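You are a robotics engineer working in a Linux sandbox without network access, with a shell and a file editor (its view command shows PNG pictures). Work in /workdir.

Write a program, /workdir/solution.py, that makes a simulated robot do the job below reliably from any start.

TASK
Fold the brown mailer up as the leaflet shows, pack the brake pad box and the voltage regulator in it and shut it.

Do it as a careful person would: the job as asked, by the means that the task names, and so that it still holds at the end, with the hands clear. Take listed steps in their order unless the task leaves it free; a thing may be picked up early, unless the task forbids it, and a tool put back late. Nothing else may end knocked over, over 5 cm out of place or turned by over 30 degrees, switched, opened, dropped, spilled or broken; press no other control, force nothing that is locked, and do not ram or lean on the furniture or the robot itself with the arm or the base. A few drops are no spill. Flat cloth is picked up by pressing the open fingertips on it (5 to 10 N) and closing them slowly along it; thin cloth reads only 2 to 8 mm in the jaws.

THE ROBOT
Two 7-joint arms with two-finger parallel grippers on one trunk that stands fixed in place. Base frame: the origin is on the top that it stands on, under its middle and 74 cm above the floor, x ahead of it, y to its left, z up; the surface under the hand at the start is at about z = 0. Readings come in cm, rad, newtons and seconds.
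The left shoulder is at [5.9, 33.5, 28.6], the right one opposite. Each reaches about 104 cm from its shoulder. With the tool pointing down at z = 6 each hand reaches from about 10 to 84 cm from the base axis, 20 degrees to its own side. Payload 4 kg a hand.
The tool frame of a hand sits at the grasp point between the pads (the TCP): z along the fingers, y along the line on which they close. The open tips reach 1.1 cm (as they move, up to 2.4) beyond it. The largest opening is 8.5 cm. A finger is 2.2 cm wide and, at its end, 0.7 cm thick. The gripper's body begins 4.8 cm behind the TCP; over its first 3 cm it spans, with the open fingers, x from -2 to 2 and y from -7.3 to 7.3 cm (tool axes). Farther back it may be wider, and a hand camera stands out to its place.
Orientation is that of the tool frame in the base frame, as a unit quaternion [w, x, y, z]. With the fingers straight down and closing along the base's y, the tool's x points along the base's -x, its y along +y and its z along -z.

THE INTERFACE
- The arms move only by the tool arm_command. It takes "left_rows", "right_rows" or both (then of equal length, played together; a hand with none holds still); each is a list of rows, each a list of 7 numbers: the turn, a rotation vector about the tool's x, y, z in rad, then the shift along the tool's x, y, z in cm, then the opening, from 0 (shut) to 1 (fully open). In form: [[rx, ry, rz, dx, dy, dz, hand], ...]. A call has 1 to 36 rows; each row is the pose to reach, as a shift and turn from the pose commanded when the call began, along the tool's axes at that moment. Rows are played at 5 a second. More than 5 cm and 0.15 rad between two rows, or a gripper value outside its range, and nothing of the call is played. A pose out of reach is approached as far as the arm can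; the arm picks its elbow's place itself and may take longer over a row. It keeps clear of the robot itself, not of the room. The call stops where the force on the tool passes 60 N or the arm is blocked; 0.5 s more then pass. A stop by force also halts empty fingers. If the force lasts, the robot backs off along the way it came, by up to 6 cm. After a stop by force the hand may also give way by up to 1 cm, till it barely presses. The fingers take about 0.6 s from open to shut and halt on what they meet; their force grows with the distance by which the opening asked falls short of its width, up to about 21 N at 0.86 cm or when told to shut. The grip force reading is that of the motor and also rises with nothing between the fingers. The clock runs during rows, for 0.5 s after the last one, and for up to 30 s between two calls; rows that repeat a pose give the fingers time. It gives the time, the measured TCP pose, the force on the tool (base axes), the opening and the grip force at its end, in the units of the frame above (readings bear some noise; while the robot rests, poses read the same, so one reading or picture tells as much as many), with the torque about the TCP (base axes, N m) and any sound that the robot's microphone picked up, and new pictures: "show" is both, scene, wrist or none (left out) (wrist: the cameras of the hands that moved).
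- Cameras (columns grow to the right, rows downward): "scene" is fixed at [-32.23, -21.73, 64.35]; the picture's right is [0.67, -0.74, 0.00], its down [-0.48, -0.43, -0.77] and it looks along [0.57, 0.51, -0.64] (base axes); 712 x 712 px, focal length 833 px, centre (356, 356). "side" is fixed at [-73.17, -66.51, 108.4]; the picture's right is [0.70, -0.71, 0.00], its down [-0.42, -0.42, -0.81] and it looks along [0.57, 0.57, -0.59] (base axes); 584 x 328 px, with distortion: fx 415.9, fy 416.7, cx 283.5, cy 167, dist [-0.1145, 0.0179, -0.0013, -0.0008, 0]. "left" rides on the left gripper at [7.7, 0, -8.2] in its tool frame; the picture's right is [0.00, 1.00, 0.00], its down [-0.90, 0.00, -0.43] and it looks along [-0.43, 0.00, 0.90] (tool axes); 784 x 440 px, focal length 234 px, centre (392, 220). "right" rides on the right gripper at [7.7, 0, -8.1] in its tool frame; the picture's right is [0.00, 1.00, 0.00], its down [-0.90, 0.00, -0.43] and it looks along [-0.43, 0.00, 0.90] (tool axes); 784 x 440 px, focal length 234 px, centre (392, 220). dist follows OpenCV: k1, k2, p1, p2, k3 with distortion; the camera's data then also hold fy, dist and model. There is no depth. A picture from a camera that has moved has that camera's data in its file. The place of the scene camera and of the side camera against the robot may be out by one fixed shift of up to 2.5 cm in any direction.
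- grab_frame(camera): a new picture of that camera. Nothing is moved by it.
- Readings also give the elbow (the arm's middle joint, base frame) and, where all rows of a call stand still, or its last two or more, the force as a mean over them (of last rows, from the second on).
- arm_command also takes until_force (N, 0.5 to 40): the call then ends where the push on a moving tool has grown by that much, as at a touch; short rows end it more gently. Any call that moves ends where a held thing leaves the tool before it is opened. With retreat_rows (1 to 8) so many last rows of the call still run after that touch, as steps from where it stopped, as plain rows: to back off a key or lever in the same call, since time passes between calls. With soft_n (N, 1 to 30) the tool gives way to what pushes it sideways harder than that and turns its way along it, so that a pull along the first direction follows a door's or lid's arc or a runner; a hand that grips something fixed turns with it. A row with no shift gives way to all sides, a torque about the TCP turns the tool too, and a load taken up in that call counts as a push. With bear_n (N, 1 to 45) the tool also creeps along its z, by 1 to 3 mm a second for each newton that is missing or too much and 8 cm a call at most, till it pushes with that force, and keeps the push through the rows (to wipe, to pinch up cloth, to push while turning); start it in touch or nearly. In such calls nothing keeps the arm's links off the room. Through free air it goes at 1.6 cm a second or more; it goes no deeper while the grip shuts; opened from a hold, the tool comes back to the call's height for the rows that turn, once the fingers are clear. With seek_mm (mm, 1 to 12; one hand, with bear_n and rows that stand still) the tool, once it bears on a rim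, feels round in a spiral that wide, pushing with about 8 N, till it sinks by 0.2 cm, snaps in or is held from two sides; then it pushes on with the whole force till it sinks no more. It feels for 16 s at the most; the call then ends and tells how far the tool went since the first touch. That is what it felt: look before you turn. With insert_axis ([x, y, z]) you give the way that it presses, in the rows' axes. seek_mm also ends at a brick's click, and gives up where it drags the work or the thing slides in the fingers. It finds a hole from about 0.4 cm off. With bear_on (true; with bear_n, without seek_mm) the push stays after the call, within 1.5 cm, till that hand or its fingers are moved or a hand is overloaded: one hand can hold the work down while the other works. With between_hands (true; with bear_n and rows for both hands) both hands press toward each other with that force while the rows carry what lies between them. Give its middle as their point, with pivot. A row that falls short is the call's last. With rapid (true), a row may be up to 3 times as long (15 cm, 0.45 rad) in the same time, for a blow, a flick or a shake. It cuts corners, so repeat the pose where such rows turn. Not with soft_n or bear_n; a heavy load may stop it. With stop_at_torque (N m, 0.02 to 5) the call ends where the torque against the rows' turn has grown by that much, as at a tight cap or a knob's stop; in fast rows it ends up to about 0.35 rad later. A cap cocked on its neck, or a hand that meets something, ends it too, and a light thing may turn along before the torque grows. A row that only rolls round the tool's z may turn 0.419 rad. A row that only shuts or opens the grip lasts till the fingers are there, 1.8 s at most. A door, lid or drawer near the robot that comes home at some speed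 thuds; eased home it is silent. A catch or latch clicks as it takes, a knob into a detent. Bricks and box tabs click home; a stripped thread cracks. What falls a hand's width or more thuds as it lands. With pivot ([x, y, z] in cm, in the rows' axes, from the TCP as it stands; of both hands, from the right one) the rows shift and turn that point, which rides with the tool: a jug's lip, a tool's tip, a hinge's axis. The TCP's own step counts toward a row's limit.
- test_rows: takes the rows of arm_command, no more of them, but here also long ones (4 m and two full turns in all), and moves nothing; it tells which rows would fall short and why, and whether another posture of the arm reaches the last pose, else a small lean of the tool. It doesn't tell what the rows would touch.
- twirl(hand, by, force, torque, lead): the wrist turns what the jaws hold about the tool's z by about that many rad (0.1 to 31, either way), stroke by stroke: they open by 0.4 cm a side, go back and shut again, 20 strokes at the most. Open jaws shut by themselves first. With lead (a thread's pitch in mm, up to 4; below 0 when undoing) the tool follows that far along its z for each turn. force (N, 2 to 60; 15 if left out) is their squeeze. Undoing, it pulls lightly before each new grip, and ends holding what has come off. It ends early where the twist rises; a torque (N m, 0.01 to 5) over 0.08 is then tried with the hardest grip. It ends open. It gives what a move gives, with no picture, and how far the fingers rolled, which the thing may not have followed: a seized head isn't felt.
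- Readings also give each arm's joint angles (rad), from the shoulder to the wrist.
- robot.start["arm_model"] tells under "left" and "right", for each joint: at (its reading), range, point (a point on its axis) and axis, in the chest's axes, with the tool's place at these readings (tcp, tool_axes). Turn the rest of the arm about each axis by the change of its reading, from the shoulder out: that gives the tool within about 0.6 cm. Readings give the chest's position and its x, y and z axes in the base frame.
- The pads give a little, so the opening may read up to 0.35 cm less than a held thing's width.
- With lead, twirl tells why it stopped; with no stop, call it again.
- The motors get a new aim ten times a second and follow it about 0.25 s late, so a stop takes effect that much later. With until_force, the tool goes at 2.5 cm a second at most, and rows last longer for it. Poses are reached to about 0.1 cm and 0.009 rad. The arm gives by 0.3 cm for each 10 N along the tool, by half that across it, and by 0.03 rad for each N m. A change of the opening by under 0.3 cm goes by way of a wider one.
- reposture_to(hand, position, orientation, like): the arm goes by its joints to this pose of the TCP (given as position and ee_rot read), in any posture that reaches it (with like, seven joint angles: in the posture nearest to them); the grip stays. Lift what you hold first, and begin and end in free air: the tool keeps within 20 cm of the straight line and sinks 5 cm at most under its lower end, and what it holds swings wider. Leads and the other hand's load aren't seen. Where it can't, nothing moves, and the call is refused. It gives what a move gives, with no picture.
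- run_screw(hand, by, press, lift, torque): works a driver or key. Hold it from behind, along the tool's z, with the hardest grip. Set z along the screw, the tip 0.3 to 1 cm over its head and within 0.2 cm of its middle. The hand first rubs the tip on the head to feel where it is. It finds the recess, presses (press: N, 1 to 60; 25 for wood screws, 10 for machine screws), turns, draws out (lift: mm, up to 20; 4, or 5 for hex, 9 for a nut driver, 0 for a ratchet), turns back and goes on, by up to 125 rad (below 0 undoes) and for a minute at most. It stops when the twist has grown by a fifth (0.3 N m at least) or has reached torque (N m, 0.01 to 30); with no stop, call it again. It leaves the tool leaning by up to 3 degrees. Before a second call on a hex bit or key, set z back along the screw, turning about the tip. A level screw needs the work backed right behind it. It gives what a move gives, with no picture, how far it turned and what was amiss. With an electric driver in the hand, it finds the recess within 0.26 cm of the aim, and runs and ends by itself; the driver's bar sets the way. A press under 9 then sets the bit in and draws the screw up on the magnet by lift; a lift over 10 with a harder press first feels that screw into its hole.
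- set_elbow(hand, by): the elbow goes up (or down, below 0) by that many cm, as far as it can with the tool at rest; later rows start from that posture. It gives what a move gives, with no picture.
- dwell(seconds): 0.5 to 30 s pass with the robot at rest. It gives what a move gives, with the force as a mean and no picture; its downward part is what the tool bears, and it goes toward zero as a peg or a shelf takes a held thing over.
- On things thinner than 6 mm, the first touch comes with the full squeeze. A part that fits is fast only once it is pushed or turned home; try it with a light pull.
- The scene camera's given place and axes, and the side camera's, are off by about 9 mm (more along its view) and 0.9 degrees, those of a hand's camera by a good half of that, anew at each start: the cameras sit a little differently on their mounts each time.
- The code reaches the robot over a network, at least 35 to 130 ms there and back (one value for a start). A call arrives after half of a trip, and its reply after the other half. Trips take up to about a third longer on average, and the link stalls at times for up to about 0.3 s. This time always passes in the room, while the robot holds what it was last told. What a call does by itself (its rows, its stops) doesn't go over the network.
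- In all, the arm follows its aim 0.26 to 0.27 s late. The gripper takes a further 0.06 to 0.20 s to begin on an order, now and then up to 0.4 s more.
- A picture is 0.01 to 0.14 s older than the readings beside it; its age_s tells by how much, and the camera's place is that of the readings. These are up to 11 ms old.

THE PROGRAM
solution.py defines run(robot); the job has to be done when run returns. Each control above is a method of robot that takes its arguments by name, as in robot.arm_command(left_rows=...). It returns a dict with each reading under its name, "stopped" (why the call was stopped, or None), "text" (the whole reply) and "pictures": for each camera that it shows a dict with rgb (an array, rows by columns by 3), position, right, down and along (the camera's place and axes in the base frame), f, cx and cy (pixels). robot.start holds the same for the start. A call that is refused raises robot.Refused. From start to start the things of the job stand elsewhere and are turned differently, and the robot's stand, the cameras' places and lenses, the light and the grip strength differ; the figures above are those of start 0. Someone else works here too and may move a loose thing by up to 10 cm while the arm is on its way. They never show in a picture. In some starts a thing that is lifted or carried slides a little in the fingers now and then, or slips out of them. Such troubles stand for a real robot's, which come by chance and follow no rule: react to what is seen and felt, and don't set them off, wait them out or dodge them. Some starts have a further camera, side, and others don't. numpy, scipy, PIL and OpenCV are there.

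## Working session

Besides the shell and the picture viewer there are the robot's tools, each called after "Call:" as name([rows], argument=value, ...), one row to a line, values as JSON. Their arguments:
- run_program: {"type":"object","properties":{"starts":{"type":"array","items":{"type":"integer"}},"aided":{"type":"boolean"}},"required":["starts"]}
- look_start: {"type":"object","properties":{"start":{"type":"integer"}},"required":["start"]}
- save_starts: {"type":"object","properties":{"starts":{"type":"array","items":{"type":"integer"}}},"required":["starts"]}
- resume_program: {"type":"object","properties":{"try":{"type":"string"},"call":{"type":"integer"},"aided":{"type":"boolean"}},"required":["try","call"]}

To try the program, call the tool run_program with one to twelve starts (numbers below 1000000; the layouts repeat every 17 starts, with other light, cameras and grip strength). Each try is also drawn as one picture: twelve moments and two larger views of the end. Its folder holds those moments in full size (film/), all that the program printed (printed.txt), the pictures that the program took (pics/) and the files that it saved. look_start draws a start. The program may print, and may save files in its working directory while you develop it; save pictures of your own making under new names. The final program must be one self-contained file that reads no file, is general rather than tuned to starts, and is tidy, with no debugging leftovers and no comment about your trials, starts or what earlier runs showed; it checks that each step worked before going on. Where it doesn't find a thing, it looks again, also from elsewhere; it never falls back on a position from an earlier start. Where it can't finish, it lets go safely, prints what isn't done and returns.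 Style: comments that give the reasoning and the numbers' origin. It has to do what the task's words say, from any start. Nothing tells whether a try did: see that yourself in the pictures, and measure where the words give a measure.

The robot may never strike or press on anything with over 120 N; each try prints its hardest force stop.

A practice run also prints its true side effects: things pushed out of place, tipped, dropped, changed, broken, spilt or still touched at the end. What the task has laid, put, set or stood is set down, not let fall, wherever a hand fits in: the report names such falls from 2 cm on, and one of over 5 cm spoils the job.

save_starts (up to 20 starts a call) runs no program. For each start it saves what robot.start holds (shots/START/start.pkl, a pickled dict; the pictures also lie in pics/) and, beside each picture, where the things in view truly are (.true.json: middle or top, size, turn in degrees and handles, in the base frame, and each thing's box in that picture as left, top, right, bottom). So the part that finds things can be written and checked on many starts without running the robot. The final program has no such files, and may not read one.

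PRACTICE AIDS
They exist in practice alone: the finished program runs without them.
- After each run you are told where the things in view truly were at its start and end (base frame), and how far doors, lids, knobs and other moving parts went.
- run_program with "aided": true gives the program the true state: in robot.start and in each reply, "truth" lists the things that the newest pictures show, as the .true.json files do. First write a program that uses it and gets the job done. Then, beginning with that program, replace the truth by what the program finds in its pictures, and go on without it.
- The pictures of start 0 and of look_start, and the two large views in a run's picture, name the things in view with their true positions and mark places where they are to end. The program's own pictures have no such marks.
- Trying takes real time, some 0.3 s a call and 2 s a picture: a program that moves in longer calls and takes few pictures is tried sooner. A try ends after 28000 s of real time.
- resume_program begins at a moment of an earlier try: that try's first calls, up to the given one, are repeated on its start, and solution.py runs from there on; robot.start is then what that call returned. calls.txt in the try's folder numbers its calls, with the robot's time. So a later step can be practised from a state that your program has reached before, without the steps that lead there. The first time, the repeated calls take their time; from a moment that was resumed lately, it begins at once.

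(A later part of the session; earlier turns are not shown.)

```bash
cd /workdir/dev; awk '/^STEP.*shut the lid/{p=1} p' ../runs/065_start99/log.txt | cut -c1-260 | head -150
```

```text
STEP 429 shut the lid 1114.9 2441
  430 park:365 R [33 -10 32] w5.52   | 
  432 travel:406 R [35.8 4.1 19.1] w5.52   | 
  435 LOOK q[0.86] 24.4 18.9 0 B=85 L=-21 T=1 ERR -0.07 0.02 0.19 T-3
  436 approach:1485 R [35.9 4.2 19.2] w5.52   | 
  437 take_tuck:1821 R [36.1 6.3 19 ] w5.52   | 
  438 pinch:1519 R [36.1 12.2 19 ] w0.24   | box 24.5 18.9 0 T=0
  439 take_tuck:1827 R [32.2 12.2 20.2] w0.28   | box 24.4 18.8 1 L=-9
  441 travel:406 L [32.6 37 11.8] w0.01   | 
  444 LOOK q[0.87] 24.1 18.9 1  ERR -0.31 0.05 0.65 
  445 approach:1485 L [32 37 11.8] w0.01   | 
  446 double_over:1739 L [27.2 31.2 12.7] F[2 2 -0] w0.01   | box 23.8 18.6 1 tilt 1 B=88 L=-13 T=4 lW=56 brake [24.  21.9  1.3] 2.0 volta [24.3 15.3  1.3] -179.0
  447 double_over:1740 L [30.1 25.6 12.2] F[2 1 0] w0.75   | box 24.1 18.7 1 L=-10 T=1 lW=172
  448 double_over:1742 L [27.7 31.6 12.6] w6.01   | box 24.1 18.8 0 tilt 1 L=-12 T=3 lW=101
  449 wings:1844 L [31.7 25.7 20.2] w3.05   | 
  450 pinch:1519 L [31.8 25.7 20.2] w0.28   | box 24.0 18.7 1 tilt 1
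  451 wings:1847 R [32.3 4.2 20.2] w2.99   | 
  452 double_over:1739 R [27.8 6.6 12.6] F[1 -2 1] w0.02   | box 23.5 19.0 -0 tilt 1 rW=54 brake [23.7 22.3  1.3] 1.0 volta [23.8 15.7  1.3] 180.0
  453 double_over:1740 R [30.3 12.3 12.2] F[1 -3 1] w0.77   | box 24.1 18.9 1 L=-9 T=0 rW=172 brake [24.2 22.2  1.3] 2.0 volta [24.5 15.6  1.2] -179.0
  454 double_over:1742 R [28.2 6.3 12.6] w6.03   | box 24.2 18.8 1 tilt 1 rW=94
  455 park:365 R [32.9 -10 32 ] w6.03   | 
  456 close_lid:1854 L [21.1 25.6 15.2] err[0.66 0.01 2.4 ] rot0.45 w0.37  left hand out of reach, approached as far as the arm can: row 20 (row 20: the arm would meet the robot's body; short by 0.8 cm and 0.14 rad) | box 24.1 18.8 1 B=90 L=24 T=72
PRINT Trying to shut the lid: the left arm does not reach its pose
  457 let_go:1524 L [21 32.7 15.1] w1.85   | box 23.8 19.2 -2 L=1 T=29 volta [24.  15.8  1.2] 178.0
  458 park:365 L [34 48 32] w1.85   | 
  459 park:365 R [32.9 -9.9 31.9] w8.50   | 
  461 travel:406 R [21.9 1.8 20 ] w8.50   | 
  462 views_from:1203 R [22 1.7 20 ] w8.50   | 
  464 park:365 R [32.9 -10.2 32 ] w8.50   | 
  465 park:365 L [34 48 32] w8.50   | 
  467 travel:406 L [30.1 35.8 20.1] w8.50   | 
  468 views_from:1203 L [30.1 35.9 20.1] w8.50   | 
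  470 park:365 L [34 48 32] w8.50   | 
  471 LOOK q[0.87] 23.9 19.2 -2 L=7 T=22 ERR 0.09 0.04 -0.15 L+6 T-7
  471 LOOK q[0.87] 23.9 19.2 -2 L=7 T=22 ERR 0.09 0.04 -0.15 L+6 T-6
  472 park:365 L [34 48 32] w5.48   | 
  474 travel:406 L [27.2 34 19.9] w5.48   | 
  477 LOOK q[0.84] 23.7 19.2 -2 B=87 L=7 T=26 ERR -0.07 0.03 -0.38 B-4 L+6 T-3
  478 approach:1485 L [27 34 19.9] w5.48   | 
  479 take_tuck:1821 L [27 32 19.9] w5.48   | 
  480 pinch:1519 L [26.7 25.9 19.8] w0.28   | 
  481 take_tuck:1827 L [31.8 25.7 20.2] w0.28   | box 24.1 19.3 -2 L=-11 T=-0 brake [24.4 22.6  1.2] -2.0
  482 reopen:1834 L [31.5 25.8 20.1] w0.28   | box 23.9 19.1 0
  483 park:365 R [32.9 -10.1 31.9] w0.01   | 
  485 travel:406 R [31.9 1 11.9] w0.01   | box 23.9 19.0 -0
  488 LOOK q[0.81] 23.9 18.9 1  ERR -0.04 -0.05 1.20 
  489 approach:1485 R [32.5 1.1 11.9] w0.01   | 
  490 double_over:1739 R [27.5 6.7 12.7] w0.01   | 
  491 double_over:1740 R [30 12.5 12.3] F[-2 -0 3] w0.75   | box 24.0 19.0 0 rW=172
  492 double_over:1742 R [27.9 6.4 12.6] w6.06   | box 24.1 19.0 -0 rW=103
  493 wings:1844 R [31.7 12.4 20.2] w2.99   | box 24.1 19.0 0
  494 pinch:1519 R [31.7 12.3 20.2] w0.30   | box 24.0 18.9 1 brake [24.1 22.2  1.2] 2.0
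  495 wings:1847 L [31.5 33.9 20.2] w2.95   | 
  496 park:365 L [34 48.1 32 ] w0.01   | 
  498 travel:406 L [31.6 37.2 11.7] w0.01   |  volta [24.4 15.5  1.2] -179.0
  501 LOOK q[0.9] 23.8 18.9 1  ERR -0.18 0.01 0.26 rW-12
  502 approach:1485 L [31.6 37.2 11.8] w0.01   | 
  503 double_over:1739 L [27 31.3 12.7] w0.01   | 
  504 double_over:1740 L [29.8 25.6 12.2] w0.77   | box 23.9 18.8 2 lW=172
  505 double_over:1742 L [27.3 31.6 12.6] w6.05   | box 23.9 18.8 1 lW=102
  506 wings:1844 L [31.4 25.8 20.2] w3.05   | 
  507 pinch:1519 L [31.4 25.8 20.2] w0.30   |  L=-9
  508 wings:1847 R [32 4.4 20.2] w3.00   | 
  509 double_over:1739 R [27.4 6.7 12.7] w0.00   | 
  510 double_over:1740 R [30 12.4 12.2] F[1 -3 0] w0.77   | box 23.8 18.9 1 rW=172
  511 double_over:1742 R [27.9 6.3 12.6] w6.05   | box 23.8 18.8 1 B=88 rW=103
  512 park:365 R [32.9 -10 31.9] w6.05   | box 23.9 18.8 1
  513 close_lid:1854 L [21.1 25.6 15.7] err[0.95 0.03 2.88] rot0.55 w0.33  left hand out of reach, approached as far as the arm can: row 19 (row 19: the arm would meet the robot's body; short by 0.7 cm and 0.122 rad) | box 23.9 18.9 1 L=23 T=68
PRINT Trying to shut the lid: the left arm does not reach its pose
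  514 let_go:1524 L [20.9 32.7 15.6] w1.79   | box 23.8 19.0 0 B=91 L=1 T=26
  515 park:365 L [33.9 48 31.9] w1.79   | box 23.8 19.0 -0
  516 park:365 R [32.9 -10 31.9] w8.50   | 
  518 travel:406 R [22 2 20] w8.50   | 
  519 views_from:1203 R [22 2 20] w8.50   | 
  521 park:365 R [33.1 -9.9 32 ] w8.50   | 
  522 park:365 L [33.9 48 31.9] w8.49   | 
  524 travel:406 L [30.1 35.9 20.1] w8.49   | box 23.8 19.0 0
  525 views_from:1203 L [30.1 36 20.1] w8.49   | 
  527 park:365 L [34.1 48.1 32.1] err[0.11 0.14 0.1 ] w8.49   | box 23.8 19.0 -0
  528 LOOK q[0.86] 23.9 19.1 0 L=9 T=18 ERR 0.08 0.11 -0.17 L+7 T-8 rW-12
  528 LOOK q[0.87] 23.9 19.1 0 L=8 T=19 ERR 0.08 0.11 -0.17 L+7 T-7 rW-12
  529 park:365 L [34.1 48.1 32 ] w5.50   | 
  531 travel:406 L [26.5 34 19.9] w5.50   | box 23.8 19.0 0
  534 LOOK q[0.82] 23.7 19.1 -0 B=88 L=6 T=24 ERR -0.09 0.07 -0.45 B-3 L+5 rW-13
  535 approach:1485 L [26.4 33.9 20 ] w5.50   | 
  536 take_tuck:1821 L [26.6 31.8 19.9] w5.50   | 
  537 pinch:1519 L [26.6 25.8 19.9] w0.31   | 
  538 take_tuck:1827 L [31.5 25.9 20.2] w0.31   | box 24.2 19.2 -0 L=-11 T=-0
  539 reopen:1834 L [31.6 25.8 20.2] w0.31   | box 24.2 19.1 0
  540 park:365 R [33 -9.9 32.1] w0.00   | 
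  542 travel:406 R [31.9 0.9 11.8] w0.00   | box 24.2 19.1 -0 lT=93
  545 LOOK q[0.79] 24.1 19.0 1  ERR -0.08 -0.06 0.99 rW-14
  546 approach:1485 R [32.6 1 11.8] w0.00   | 
  547 double_over:1739 R [27.7 6.8 12.7] w0.00   | 
  548 double_over:1740 R [30.2 12.5 12.2] F[-3 -1 1] w0.78   | box 24.2 19.0 1 rW=172
  549 double_over:1742 R [28.2 6.5 12.6] w6.04   |  rW=104
  550 wings:1844 R [32 12.4 20.2] w2.94   | box 24.2 19.1 0
  551 pinch:1519 R [31.9 12.4 20.2] w0.31   | box 24.1 19.0 1
  552 wings:1847 L [31.5 33.8 20.2] w3.03   | box 24.2 18.9 1
  553 park:365 L [34 47.9 32 ] w0.01   | 
  555 travel:406 L [31.9 37.2 11.8] w0.01   | 
  558 LOOK q[0.87] 24.0 18.9 1  ERR -0.21 0.01 0.31 rW-13
  559 approach:1485 L [31.7 37.1 11.9] w0.01   | 
  560 double_over:1739 L [27.1 31.2 12.7] w0.01   | 
  561 double_over:1740 L [29.9 25.7 12.2] w0.73   | box 24.1 18.8 2 lW=172
  562 double_over:1742 L [27.6 31.6 12.6] w6.01   | box 24.2 18.8 2 lW=103
  563 wings:1844 L [31.7 25.8 20.2] w3.05   | 
  564 pinch:1519 L [31.7 25.9 20.2] w0.27   | 
  565 wings:1847 R [32.2 4.3 20.1] w3.00   | 
  566 double_over:1739 R [27.7 6.7 12.7] w0.00   | box 24.2 18.8 1
  567 double_over:1740 R [30.2 12.4 12.2] w0.76   | box 24.0 18.9 1 B=89 rW=172
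  568 double_over:1742 R [28.1 6.4 12.6] w6.03   | box 24.2 18.8 1 rW=104
  569 park:365 R [33 -10 32] w6.03   |  L=-9
  570 close_lid:1854 L [21.2 25.6 15.4] err[0.83 0.02 2.63] rot0.51 w0.32  left hand out of reach, approached as far as the arm can: row 19 (row 19: the arm would meet the robot's body; short by 0.5 cm and 0.087 rad) | box 24.1 18.9 1 L=23 T=69
PRINT Trying to shut the lid: the left arm does not reach its pose
  571 let_go:1524 L [21 32.6 15.3] w1.81   | box 23.3 20.2 -6 B=91 L=1 T=26 brake [23.8 23.5  1.2] -6.0 volta [23.2 16.8  1.2] 173.0
  572 park:365 L [34 48.1 32.2] err[-0.03 0.13 0.2 ] w1.81   | 
PRINT Not done: shut the lid
END 572 3395 F=89 B=91 L=1 T=26 lFe=89 rFe=89 lBe=90 rBe=89 lO=90 lT=93 lI=87 rO=90 rT=93 rI=86 lW=103 rW=103 x=23 y=20 yaw=-2
```

```bash
cd /workdir/dev; cat ../runs/065_start99/printed.txt | cut -c1-250 | tail -20; echo; cat ../runs/065_start121/printed.txt | cut -c1-250 | tail -20; grep -n "^def \|^class " steps.py
```

```text
Trying to shut the lid: the left arm does not reach its pose
Trying to shut the lid: the left arm does not reach its pose
Trying to shut the lid: the left arm does not reach its pose
Not done: shut the lid

Trying to pack the voltage regulator: the voltage regulator does not go in
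Trying to pack the voltage regulator: the right arm does not reach its pose
Trying to pack the voltage regulator: the right arm does not reach its pose
Not done: pack the voltage regulator; shut the lid
20:class Item:
30:class Job:
810:def run(robot):
```

```bash
cd /workdir/dev; sed -n 1,420p steps.py
```

```text
# ---------------------------------------------------------------------------------------------------------------
# The job.

TRIES = 4
# An item's top matches with 0.5 to 0.9 when it is in full view, and other things on the table with up to 0.35.
SURE = 0.42
# A shut lid is at 90 degrees; one whose tuck flap has missed the mailer springs back to about 50.
SHUT = 72
# The angles to which the creases spring back. The ears are bent outward as they scrape past the side flaps.
BACK_STANDING = {"back wall": 82, "lid": -19, "tuck": 4, "left back ear": -29, "right back ear": -29}
FRONT_STANDING = {"front wall": 90, "left front ear": -40, "right front ear": -40}
SIDE_CREASES, SIDE_SPRUNG = ("outer wall", "wall top", "inner wall"), (52, 45, 60)
# The angles within which they lie if the hand loses the lid while raising it.
HALF_BENT = {"back wall": (0, 100), "lid": (-25, 45), "tuck": (-10, 70)}


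@dataclass
class Item:
    name: str
    width: float
    matcher: object
    side: int            # its half of the mailer
    place: Place = None  # where it was last seen
    spot: Place = None   # where it waits while the mailer is folded
    hand: str = None     # the hand that packs it


class Job:
    def __init__(self, robot):
        self.bot = Robot(robot)
        self.items = [Item("brake pad box", 4.8, brake_box_match, 1),
                      Item("voltage regulator", 4.4, regulator_match, -1)]
        self.site = None
        self.cameras = {}
        self.state = {}          # the mailer's x, y and yaw, and the angle of each crease
        self.places = {}         # where the mailer lies for each stage
        self.dodge = 0           # 1 where the back wall has to be folded right in front of the left arm
        self.lid_bent = False    # after a try to shut them, lid and tuck flap hang forward
        self.holds = {}          # hand: the pose in which it holds the mailer down
        self.loads = {}          # hand: the way back to where it took up its item
        self.clicks_before = {}  # hand: the count of clicks when it began its side wall

    @property
    def box(self):
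        return Place(self.state["x"], self.state["y"], self.state["yaw"])

    def expect(self, place, angles=()):
        self.state.update(angles, x=place.x, y=place.y, yaw=place.yaw)

    # Looking and planning.

    def view(self, camera):
        picture = self.bot.io.grab_frame(camera=camera)["pictures"][camera]
        return View(picture, self.cameras[camera], np.vstack([TRUNK, *map(self.bot.balls, HANDS)]))

    def views_from(self, hand, stations):
        """Pictures from above, at stations given as (x, y, the camera's side)."""
        poses = [Pose([x, y, 20], down(side), OPEN) for x, y, side in stations]
        self.bot.travel(hand, poses)
        views = []
        for pose in poses:
            self.bot.move(hand, [pose, pose])
            views.append(self.view(hand))
        self.bot.park(hand)
        return views

    def overview(self):
        """The mailer from both sides and from the scene camera."""
        x, y = np.clip(self.box.x, 26, 32), self.box.y
        return (self.views_from("right", [(x - 4, min(y - 17, 22), -EY)])
                + self.views_from("left", [(x + 4, y + 17, EY)]) + [self.view("scene")])

    def look(self, ranges=(), views=None):
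        """Find the mailer anew. `ranges` has the creases that are in doubt, with their least and greatest angles."""
        ranges, views = dict(ranges), views or [self.view(camera) for camera in self.cameras]
        doubt = {**dict.fromkeys(CREASES, 3), **dict.fromkeys(ranges, 10), "x": 2, "y": 2, "yaw": 6}
        seen, quality = fit_outline(views, search_angles(views, self.state, ranges), doubt)
        if quality < 0.7:
            elsewhere = search_angles(views, search_place(views, self.state, (16, 16), 40), ranges)
            seen, quality = max((seen, quality), fit_outline(views, elsewhere, doubt), key=lambda fit: fit[1])
        require(quality > 0.3, "the mailer does not look as it should")
        self.state.update({k: seen[k] for k in ("x", "y", "yaw", *ranges)})

    def survey(self):
        """Find everything. The blank's known outline also tells how each camera sits on its mount."""
        for hand in HANDS:
            self.bot.park(hand, OPEN)
        self.cameras = {"scene": Camera(1.5, 0.02), "left": Camera(0.5, 0.01), "right": Camera(0.5, 0.01)}
        # The rough search keeps to the table before the robot, as the furniture around it is brown too.
        flat = dict(dict.fromkeys(CREASES, 0.0), x=16, y=30, yaw=0)
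        self.state = search_place([self.view(camera) for camera in self.cameras], flat, (14, 36), 60)
        y = self.state["y"]
        near = min(y, 25)
        right = self.views_from("right", [(22, near - 10, -EY), (22, near + 2, EY), (30, near - 28, -EX),
                                          (29, near - 54, -EX)])
        close = right + self.views_from("left", [(31, y + 18, -EX), (31, y + 6, -EY)])
        scene, doubt = self.view("scene"), {"x": 3, "y": 3, "yaw": 10}
        rough = search_place(close, flat, (14, 36), 60)
        self.state = fit_outline(close, search_place(close, rough, (3, 3), 8), doubt)[0]
        afar = fit_outline([scene], search_place([scene], self.state, (8, 8), 3), doubt)[0]
        scene.camera.error[:3] += scene.axes @ [self.state["x"] - afar["x"], self.state["y"] - afar["y"], 0]
        self.state, quality = fit_outline([scene] + close, self.state, doubt, self.cameras.values())
        require(quality > 0.6, "the flat mailer is not to be seen")
        for item in self.items:
            score, item.place = find_item(close, item.matcher, (28, y), 45)
            require(score > 0.36, f"the {item.name} is not to be seen")
        stands = [place for score, place in (find_stand(close, y), find_stand(right[-1:], y - 72)) if score > 0.25]
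        own = self.box(lying()) + [item.place(ITEM) for item in self.items]
        self.site = self.bot.site = Site([scene] + close, stands, own, self.bot.arm)
        self.plan()
        for hand in HANDS:
            self.bot.park(hand)

    def plan(self):
        """Choose the mailer's place for each stage, and for each item a spot off its track and a hand.

        The places wished for lie midway between the mast and the left arm's foot: close to the robot while the
        blank is long, and farther out once the left wrist has to work over it."""
        best_place = self.site.best_place
        _, place, self.dodge = best_place(Place(28.3, 17.5, 0), [doubling_stage(0), doubling_stage(1)])
        self.bot.rest = {hand: REST[hand] + (place.y - 17.5) * EY for hand in HANDS}
        self.places = {"lifting": best_place(Place(11, 17.5, 0), [lifting_stage(self.dodge)]).place, "doubling": place}
        for name, *stages in (("front", FRONT), ("right ears", ear_stage("right"), ear_stage("right", steep=True)),
                              ("left ears", ear_stage("left")), ("left wall", rolling_stage("left")),
                              ("right wall", rolling_stage("right"))):
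            place = self.places[name] = best_place(place, stages).place
        stops = [self.box, best_place(self.box, CATCHING).place, *self.places.values()]
        track = [outline for k, (a, b) in enumerate(pairwise(stops)) for share in np.linspace(0, 1, 6)
                 for outline in a.towards(b, share)(lying() if k < 2 else BACK_UP)]
        self.places["shutting"] = best_place(Place(24.5, 19, 0), [SHUTTING]).place
        # The item that is moved first goes farther, and keeps clear of where the other one still lies.
        for item, other, aside in zip(self.items, self.items[::-1], (39, 29)):
            wishes, plans = {"right": Place(place.x + 6, place.y - aside, 0), "left": item.place}, []
            beside = [(other.spot or other.place)(ITEM)] + [self.places[hand + " wall"](FLAP_STRIP) for hand in HANDS]
            for item.hand, wish in wishes.items():
                spot = self.site.item_spot(wish, {item.hand, self.fetching_hand(item)}, beside, track, 20, 45)
                box = best_place(self.places["shutting"], [packing_stage(item.hand, item.side, item.width)])
                plans.append((spot.cost + box.cost, item.hand, spot.place, box.place))
            _, item.hand, item.spot, self.places[item.name] = min(plans)

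    def merit(self, hand, poses):
        """How well the arm follows the poses: the room to its joints' ends in rad, or around it in tens of cm."""
        clear = (self.site.clearance(between(poses[0], poses))[0] - 0.6) / 10
        return min(clear, self.bot.ways(hand, poses)[0][0]) if clear > -0.1 else clear - 1

    # The two items.

    def fetching_hand(self, item):
        reaches = self.bot.arm[item.hand].reach([item.place(item_grip(OPEN)).lifted()])[0] > 0.5
        return item.hand if reaches else OTHER[item.hand]

    def spot_item(self, item, hand):
        """Find the item from the hand over it; where that fails, from higher up and from both sides."""
        last = item.place
        for shift in ((0, 0, 0), (0, 0, 11), (0, 8, 0), (0, -16, 0)):
            if any(shift):
                self.bot.move(hand, [self.bot.aim[hand].moved(vec(*shift))] * 3)
            score, place = find_item([self.view(hand)], item.matcher, last.o, 20 if any(shift) else 12)
            if score > (0.25 if np.linalg.norm(place.o - last.o) < 3 else SURE):
                item.place = place
                return
        item.place = None
        raise Trouble(f"the {item.name} is not where it was")

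    def still_below(self, item, hand):
        """Whether the item lies where the open fingers, which are just above it, will pass it on both sides."""
        score, place = find_item([self.view(hand)], item.matcher, item.place.o, 1)
        return score > 0.2 and all(abs(item.place.local(place.o)[:2]) < [1.6, 0.7])

    def search_item(self, item):
        """Look over the whole table for an item that has been lost from sight."""
        middle = self.places["front"]
        y = middle.y
        views = (self.views_from("right", [(24, y - 36, -EY), (24, y - 19, -EY)])
                 + self.views_from("left", [(32, y + 19, EY), (31, y + 30, -EX)]))
        score, place = find_item(views, item.matcher, middle.o, 50)
        require(score > SURE, f"the {item.name} is not to be seen")
        item.place = place

    def carrying(self, low, route):
        """Lifts an item from the pose `low` to the height of the route's first pose, and takes it along the route."""
        frames = panel_frames(self.state)
        wings = np.vstack([PANELS[name].rim @ R.T + t for name, (R, t) in frames.items() if "wing" in name])
        poses = [low.lifted(route[0].p[2])]
        for pose in route:
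            poses += self.site.carry_way(poses[-1], pose, wings)
        return poses

    def fetching(self, item, grip, route):
        """All of a hand's way to an item, along the route with it, and away."""
        low = item.place(grip)
        return [low.moved(9 * EZ, OPEN), low, *self.carrying(low, route), route[-1].lifted(14)]

    def best_grip(self, item, hand, routes):
        """`routes` has pairs of a lean of the hand and a route that goes with it. Gives (merit, (grip, route))."""
        options = [(item_grip(item.width + 1.8, flip, lean), route) for lean, route in routes for flip in (0, 180)]
        # A half turn is left out, as the wrist might take it either way round.
        options = [(grip, route) for grip, route in options if item.place(grip).R[:, 1] @ route[0].R[:, 1] > -0.85]
        return first_good(options, lambda option: self.merit(hand, self.fetching(item, *option)), 0.14)

    def pick(self, item, hand, routes):
        """Take the item so that it can be carried along one of the routes. Gives that route."""
        bot, blocked, doubted = self.bot, False, False
        for _ in range(8):
            _, (grip, route) = self.best_grip(item, hand, routes)
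            bot.travel(hand, self.fetching(item, grip, route))
            last = item.place
            self.spot_item(item, hand)
            if np.linalg.norm(item.place.o - last.o) > 2 or abs(sin(item.place.yaw - last.yaw)) > 0.25:
                blocked = False
                continue
            if blocked or self.site.clearance([item.place(grip)])[0] < 0.3:
                self.draw_out(item, hand)
                blocked = False
                continue
            low = item.place(Place(0, 0, 180 * (cos(item.place.yaw - last.yaw) < 0))(grip))
            bot.move(hand, [low.moved(7 * EZ)] * 3)
            free = bot.move(hand, [low.moved(2 * EZ)] * 3, 0.5, until_force=5)
            # The item may have been moved meanwhile. The fingers hide much of it, so a second doubt is overruled.
            doubted = not doubted and not self.still_below(item, hand)
            if free and not doubted:
                bot.move(hand, low, 0.1, until_force=3)
            arrived = bot.aim[hand].p[2] < low.p[2] + 0.4
            blocked = not arrived and not doubted
            if arrived:
                bot.move(hand, [bot.aim[hand].moved(gap=0)] * 4, 1.5)
                if abs(bot.pose(hand).gap - item.width) < 0.4:
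                    self.loads[hand] = [bot.aim[hand].lifted(route[0].p[2]), bot.aim[hand]]
                    return route
            self.let_go(hand, min(OPEN, item.width + 2.5))
        raise Trouble(f"the {item.name} could not be gripped")

    def draw_out(self, item, hand):
        """With a fingertip on its top, draw an item away from what leaves the open hand no room."""
        view = self.view(hand)
        seen = [find_item([view], other.matcher, item.place.o, 8) for other in self.items if other is not item]
        beside = [place(ITEM) for score, place in seen if score > SURE]
        free = self.site.item_spot(item.place, [hand], beside).place
        way_out = unit(free.towards(self.places["front"], 0.02).o - item.place.o)
        tops = [tip_at(item.place.o + ITEM_HEIGHT * EZ, down(turn(EZ, a) @ way_out), 0) for a in (0, 45, -45, 90, -90)]
        routes = [[top.moved(5 * EZ), top, top.moved(4.5 * way_out)] for top in tops]
        _, route = first_good(routes, partial(self.merit, hand), 0.14)
        self.bot.travel(hand, route)
        self.bear(hand, route[1], 8)
        self.drag(hand, route[2:], 8)
        item.place = Place(*route[2].p[:2], item.place.yaw)

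    def carry(self, hand, route):
        self.bot.move(hand, self.carrying(self.bot.aim[hand], route), 2.5, holding=True)

    def set_down(self, hand, route):
        bot, goal = self.bot, route[-1]
        self.carry(hand, [*route[:-1], goal.moved(1.2 * EZ)])
        bot.move(hand, goal.moved(-0.9 * EZ), 0.2, until_force=4)
        require(abs(bot.aim[hand].p[2] - goal.p[2]) < 0.8, "the table is not felt under the load")
        del self.loads[hand]
        self.let_go(hand, bot.pose(hand).gap + 2)

    def set_aside(self, item, height=3):
        """Bring an item to its spot, carrying it low in case it slips."""
        def routes(goal):
            ends = [(lean, goal(item_grip(0, flip, lean))) for lean in (0, 14, -14, 28, -28, 40) for flip in (0, 180)]
            return [(lean, [end.moved(height * EZ), end]) for lean, end in ends]

        if item.place is None:
            self.search_item(item)
        for first in (True, False):
            if item.place.distance(item.spot) < 1:
                return
            hand = self.fetching_hand(item)
            # Close to its shoulder a hand has to lean so far that it may only get the item to a handier place.
            others = [other.place(ITEM) for other in self.items if other is not item and other.place]
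            goals = [item.spot] + first * [self.site.item_spot(item.place, [hand], others + self.box(lying())).place]
            _, goal = first_good(goals, lambda goal: self.best_grip(item, hand, routes(goal))[0], 0.03)
            if hand == "left":
                self.bot.travel("right", [Pose(self.bot.rest["right"] + vec(-3, -25, 2), down(-EX), OPEN)])
            self.set_down(hand, self.pick(item, hand, routes(goal)))
            item.place = goal
            self.bot.park("right")

    def clear_way(self, views):
        """Put back a waiting item that has been moved, as it may lie where the fingers have to go."""
        for item in self.items:
            if item.place:
                score, place = find_item(views, item.matcher, item.place.o, 8)
                if score > SURE and np.linalg.norm(place.o - item.spot.o) > 2:
                    item.place = place
                    self.set_aside(item)

    def pack(self, item):
        bot, hand, inside = self.bot, item.hand, packing_pose(item.side, item.width)
        self.release()
        if item.place is None:
            self.search_item(item)
        if self.packed(item):
            return
        self.slide_to(self.places[item.name])
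        if np.linalg.norm(item.place.o - item.spot.o) > 12:
            self.set_aside(item, 9)
        # The way in is from the side, past the open lid.
        route = self.box([inside.moved(vec(-1, 23 * SIDE[hand], 9)), inside.moved(9 * EZ), inside])
        self.pick(item, hand, [(0, route)])
        seat = self.seat(item, 0)
        self.carry(hand, route[:1])
        self.loads[hand].insert(0, route[0])
        bot.move(hand, [route[1]] * 3, 2.5, holding=True)
        self.look()
        # Between the fingers an item is seen up to 1 cm off, so within that only a change tells of a slip.
        slip = self.seat(item, seat) - seat * (abs(seat) < 1)
        goal = self.box(inside.moved(-slip * EX))
        bot.move(hand, [goal.moved(8 * EZ)] * 3, holding=True)
        bot.move(hand, goal, 0.5, until_force=4, holding=True)
        require(bot.aim[hand].p[2] < goal.p[2] + ITEM_HEIGHT + 0.8, f"the {item.name} does not go in")
        goal = bot.aim[hand]
        loose = goal.moved(item.side * 0.4 * goal.R[:, 1], item.width + 1.2)
        del self.loads[hand]
        bot.move(hand, [goal.moved(gap=item.width - 0.5), loose, loose, loose, loose.back(9)], 1)
        item.place = Place(*self.box(vec(0.3, item.side * 3.2, 0))[:2], self.box.yaw)
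        bot.move(hand, [loose.back(12).moved(2 * EX, OPEN)] * 3)
        self.spot_item(item, hand)
        bot.park(hand)
        require(self.packed(item), f"the {item.name} is not in the mailer")

    def packed(self, item):
        return all(abs(self.box.local(item.place.o)[:2]) < [HALF_X - 1, HALF_Y - 1])

    def seat(self, item, otherwise):
        """How far the held item sits off the middle of the fingers, along its length."""
        view = self.view(item.hand).relative(self.bot.pose(item.hand), item_grip(0))
        score, place = find_item([view], item.matcher, (0, 0), 1)
        return place.x if score > 0.2 and abs(place.y) < 0.6 and abs(place.x) < 3 else otherwise

    # Holding and moving the mailer.

    def approach(self, hand, poses, ranges=()):
        """Go to the first of the poses, which are in the mailer's frame, and see that the mailer is still there."""
        for _ in range(3):
            before = self.box
            self.bot.travel(hand, before(poses))
            self.look(ranges)
            for other, pose in self.holds.items():
                require(self.box(pose).distance(self.bot.pose(other)) < 2.5, "the mailer has moved under the hand")
            if np.linalg.norm(self.box(poses[0]).p - before(poses[0]).p) < 2.5:
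                self.bot.move(hand, self.box(poses[0]))
                return
        raise Trouble("the mailer does not stay in its place")

    def bear(self, hand, pose, force):
        """Come down to the pose and keep pressing there."""
        bot = self.bot
        bot.move(hand, pose.moved(0.4 * EZ), 0.5, until_force=6)
        require(bot.aim[hand].p[2] < pose.p[2] + 1.2, "something is in the way of the hand")
        bot.move(hand, [pose.moved(0.3 * EZ)] * 8, bear_n=force, bear_on=True, insert_axis=(pose.R.T @ -EZ).tolist())
        require(np.linalg.norm(bot.force(hand)) > force / 2, "the hand finds nothing to press on")

    def hold(self, hand, pose, force, later=()):
        if hand not in self.holds or self.holds[hand].distance(pose) > 0:
            self.release()
            self.approach(hand, [pose.moved(8 * EZ), pose, *map(self.box.local, later)])
            self.holds[hand] = pose
            self.bear(hand, self.box(pose), force)

    def release(self):
        for hand in self.holds:
            self.bot.lift(hand, 2)
            self.bot.park(hand)
        self.holds = {}

    def drag(self, hand, path, force):
        """The pads grip better than the table, so what the hand presses on goes with it."""
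        self.bot.move(hand, path, 0.5, 0.03, bear_n=force, insert_axis=(path[0].R.T @ -EZ).tolist())
        self.bot.lift(hand, 2)
        self.bot.park(hand)

    def pinch(self, hand, pose):
        """Shut the fingers on one layer of card."""
        bot = self.bot
        bot.move(hand, [pose.moved(gap=bot.aim[hand].gap), pose.moved(gap=0.8)] + [pose.moved(gap=0)] * 3, 0.8)
        require(bot.pose(hand).gap > 0.4 * CARD, "the fingers have missed the card")

    def let_go(self, hand, gap=4.0, back=3):
        loose = self.bot.aim[hand].moved(gap=gap)
        self.bot.move(hand, [loose, loose, loose, loose.back(back)], 1.5)
        self.bot.park(hand)

    def drag_to(self, goal, pose):
        """Move the mailer, while it has no wall to take it by, with the right hand pressing at `pose`."""
        # The arm's give keeps it some 0.7 cm short of the aim.
        path = [self.box.towards(goal, t)(pose) for t in np.linspace(0, 1 + 0.7 / goal.distance(self.box), 8)]
        self.approach("right", [pose.moved(8 * EZ), *map(self.box.local, path)])
        self.bear("right", self.box(pose), 12)
        self.drag("right", path[1:], 12)
        self.expect(goal)
        self.look()

    def lay_out(self):
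        """Bring the flat blank to where both hands can get at its far end. Gives the hold that suits that place."""
        for _ in range(4):
            _, goal, k = self.site.best_place(self.box, CATCHING, swing=20)
            if goal.distance(self.box) < 0.5:
                return LID_HOLDS[k]
            self.drag_to(goal, LID_HOLDS[k])
        raise Trouble("the blank does not come clear of the leaflet")

    def slide_to(self, goal):
        """Bring the mailer to a place by its front wall, held as near its middle as the right hand reaches."""
        grip = wall_grip(np.clip(28 - max(goal.y, self.box.y), -5.5, -2.3))
        for _ in range(4):
            off = goal.local(self.box.o)
            if -0.6 < off[0] < 1 and abs(off[1]) < 1.2 and abs(self.box.yaw - goal.yaw) < 4:
                return
            self.release()
            self.approach("right", [grip.moved(5 * EZ, 4.5), grip, self.box.local(goal(grip))])
            self.pinch("right", self.box(grip))
            self.bot.move("right", goal(grip), 1.0, 0.06)
            self.expect(goal)
            self.let_go("right")
            self.look()
```

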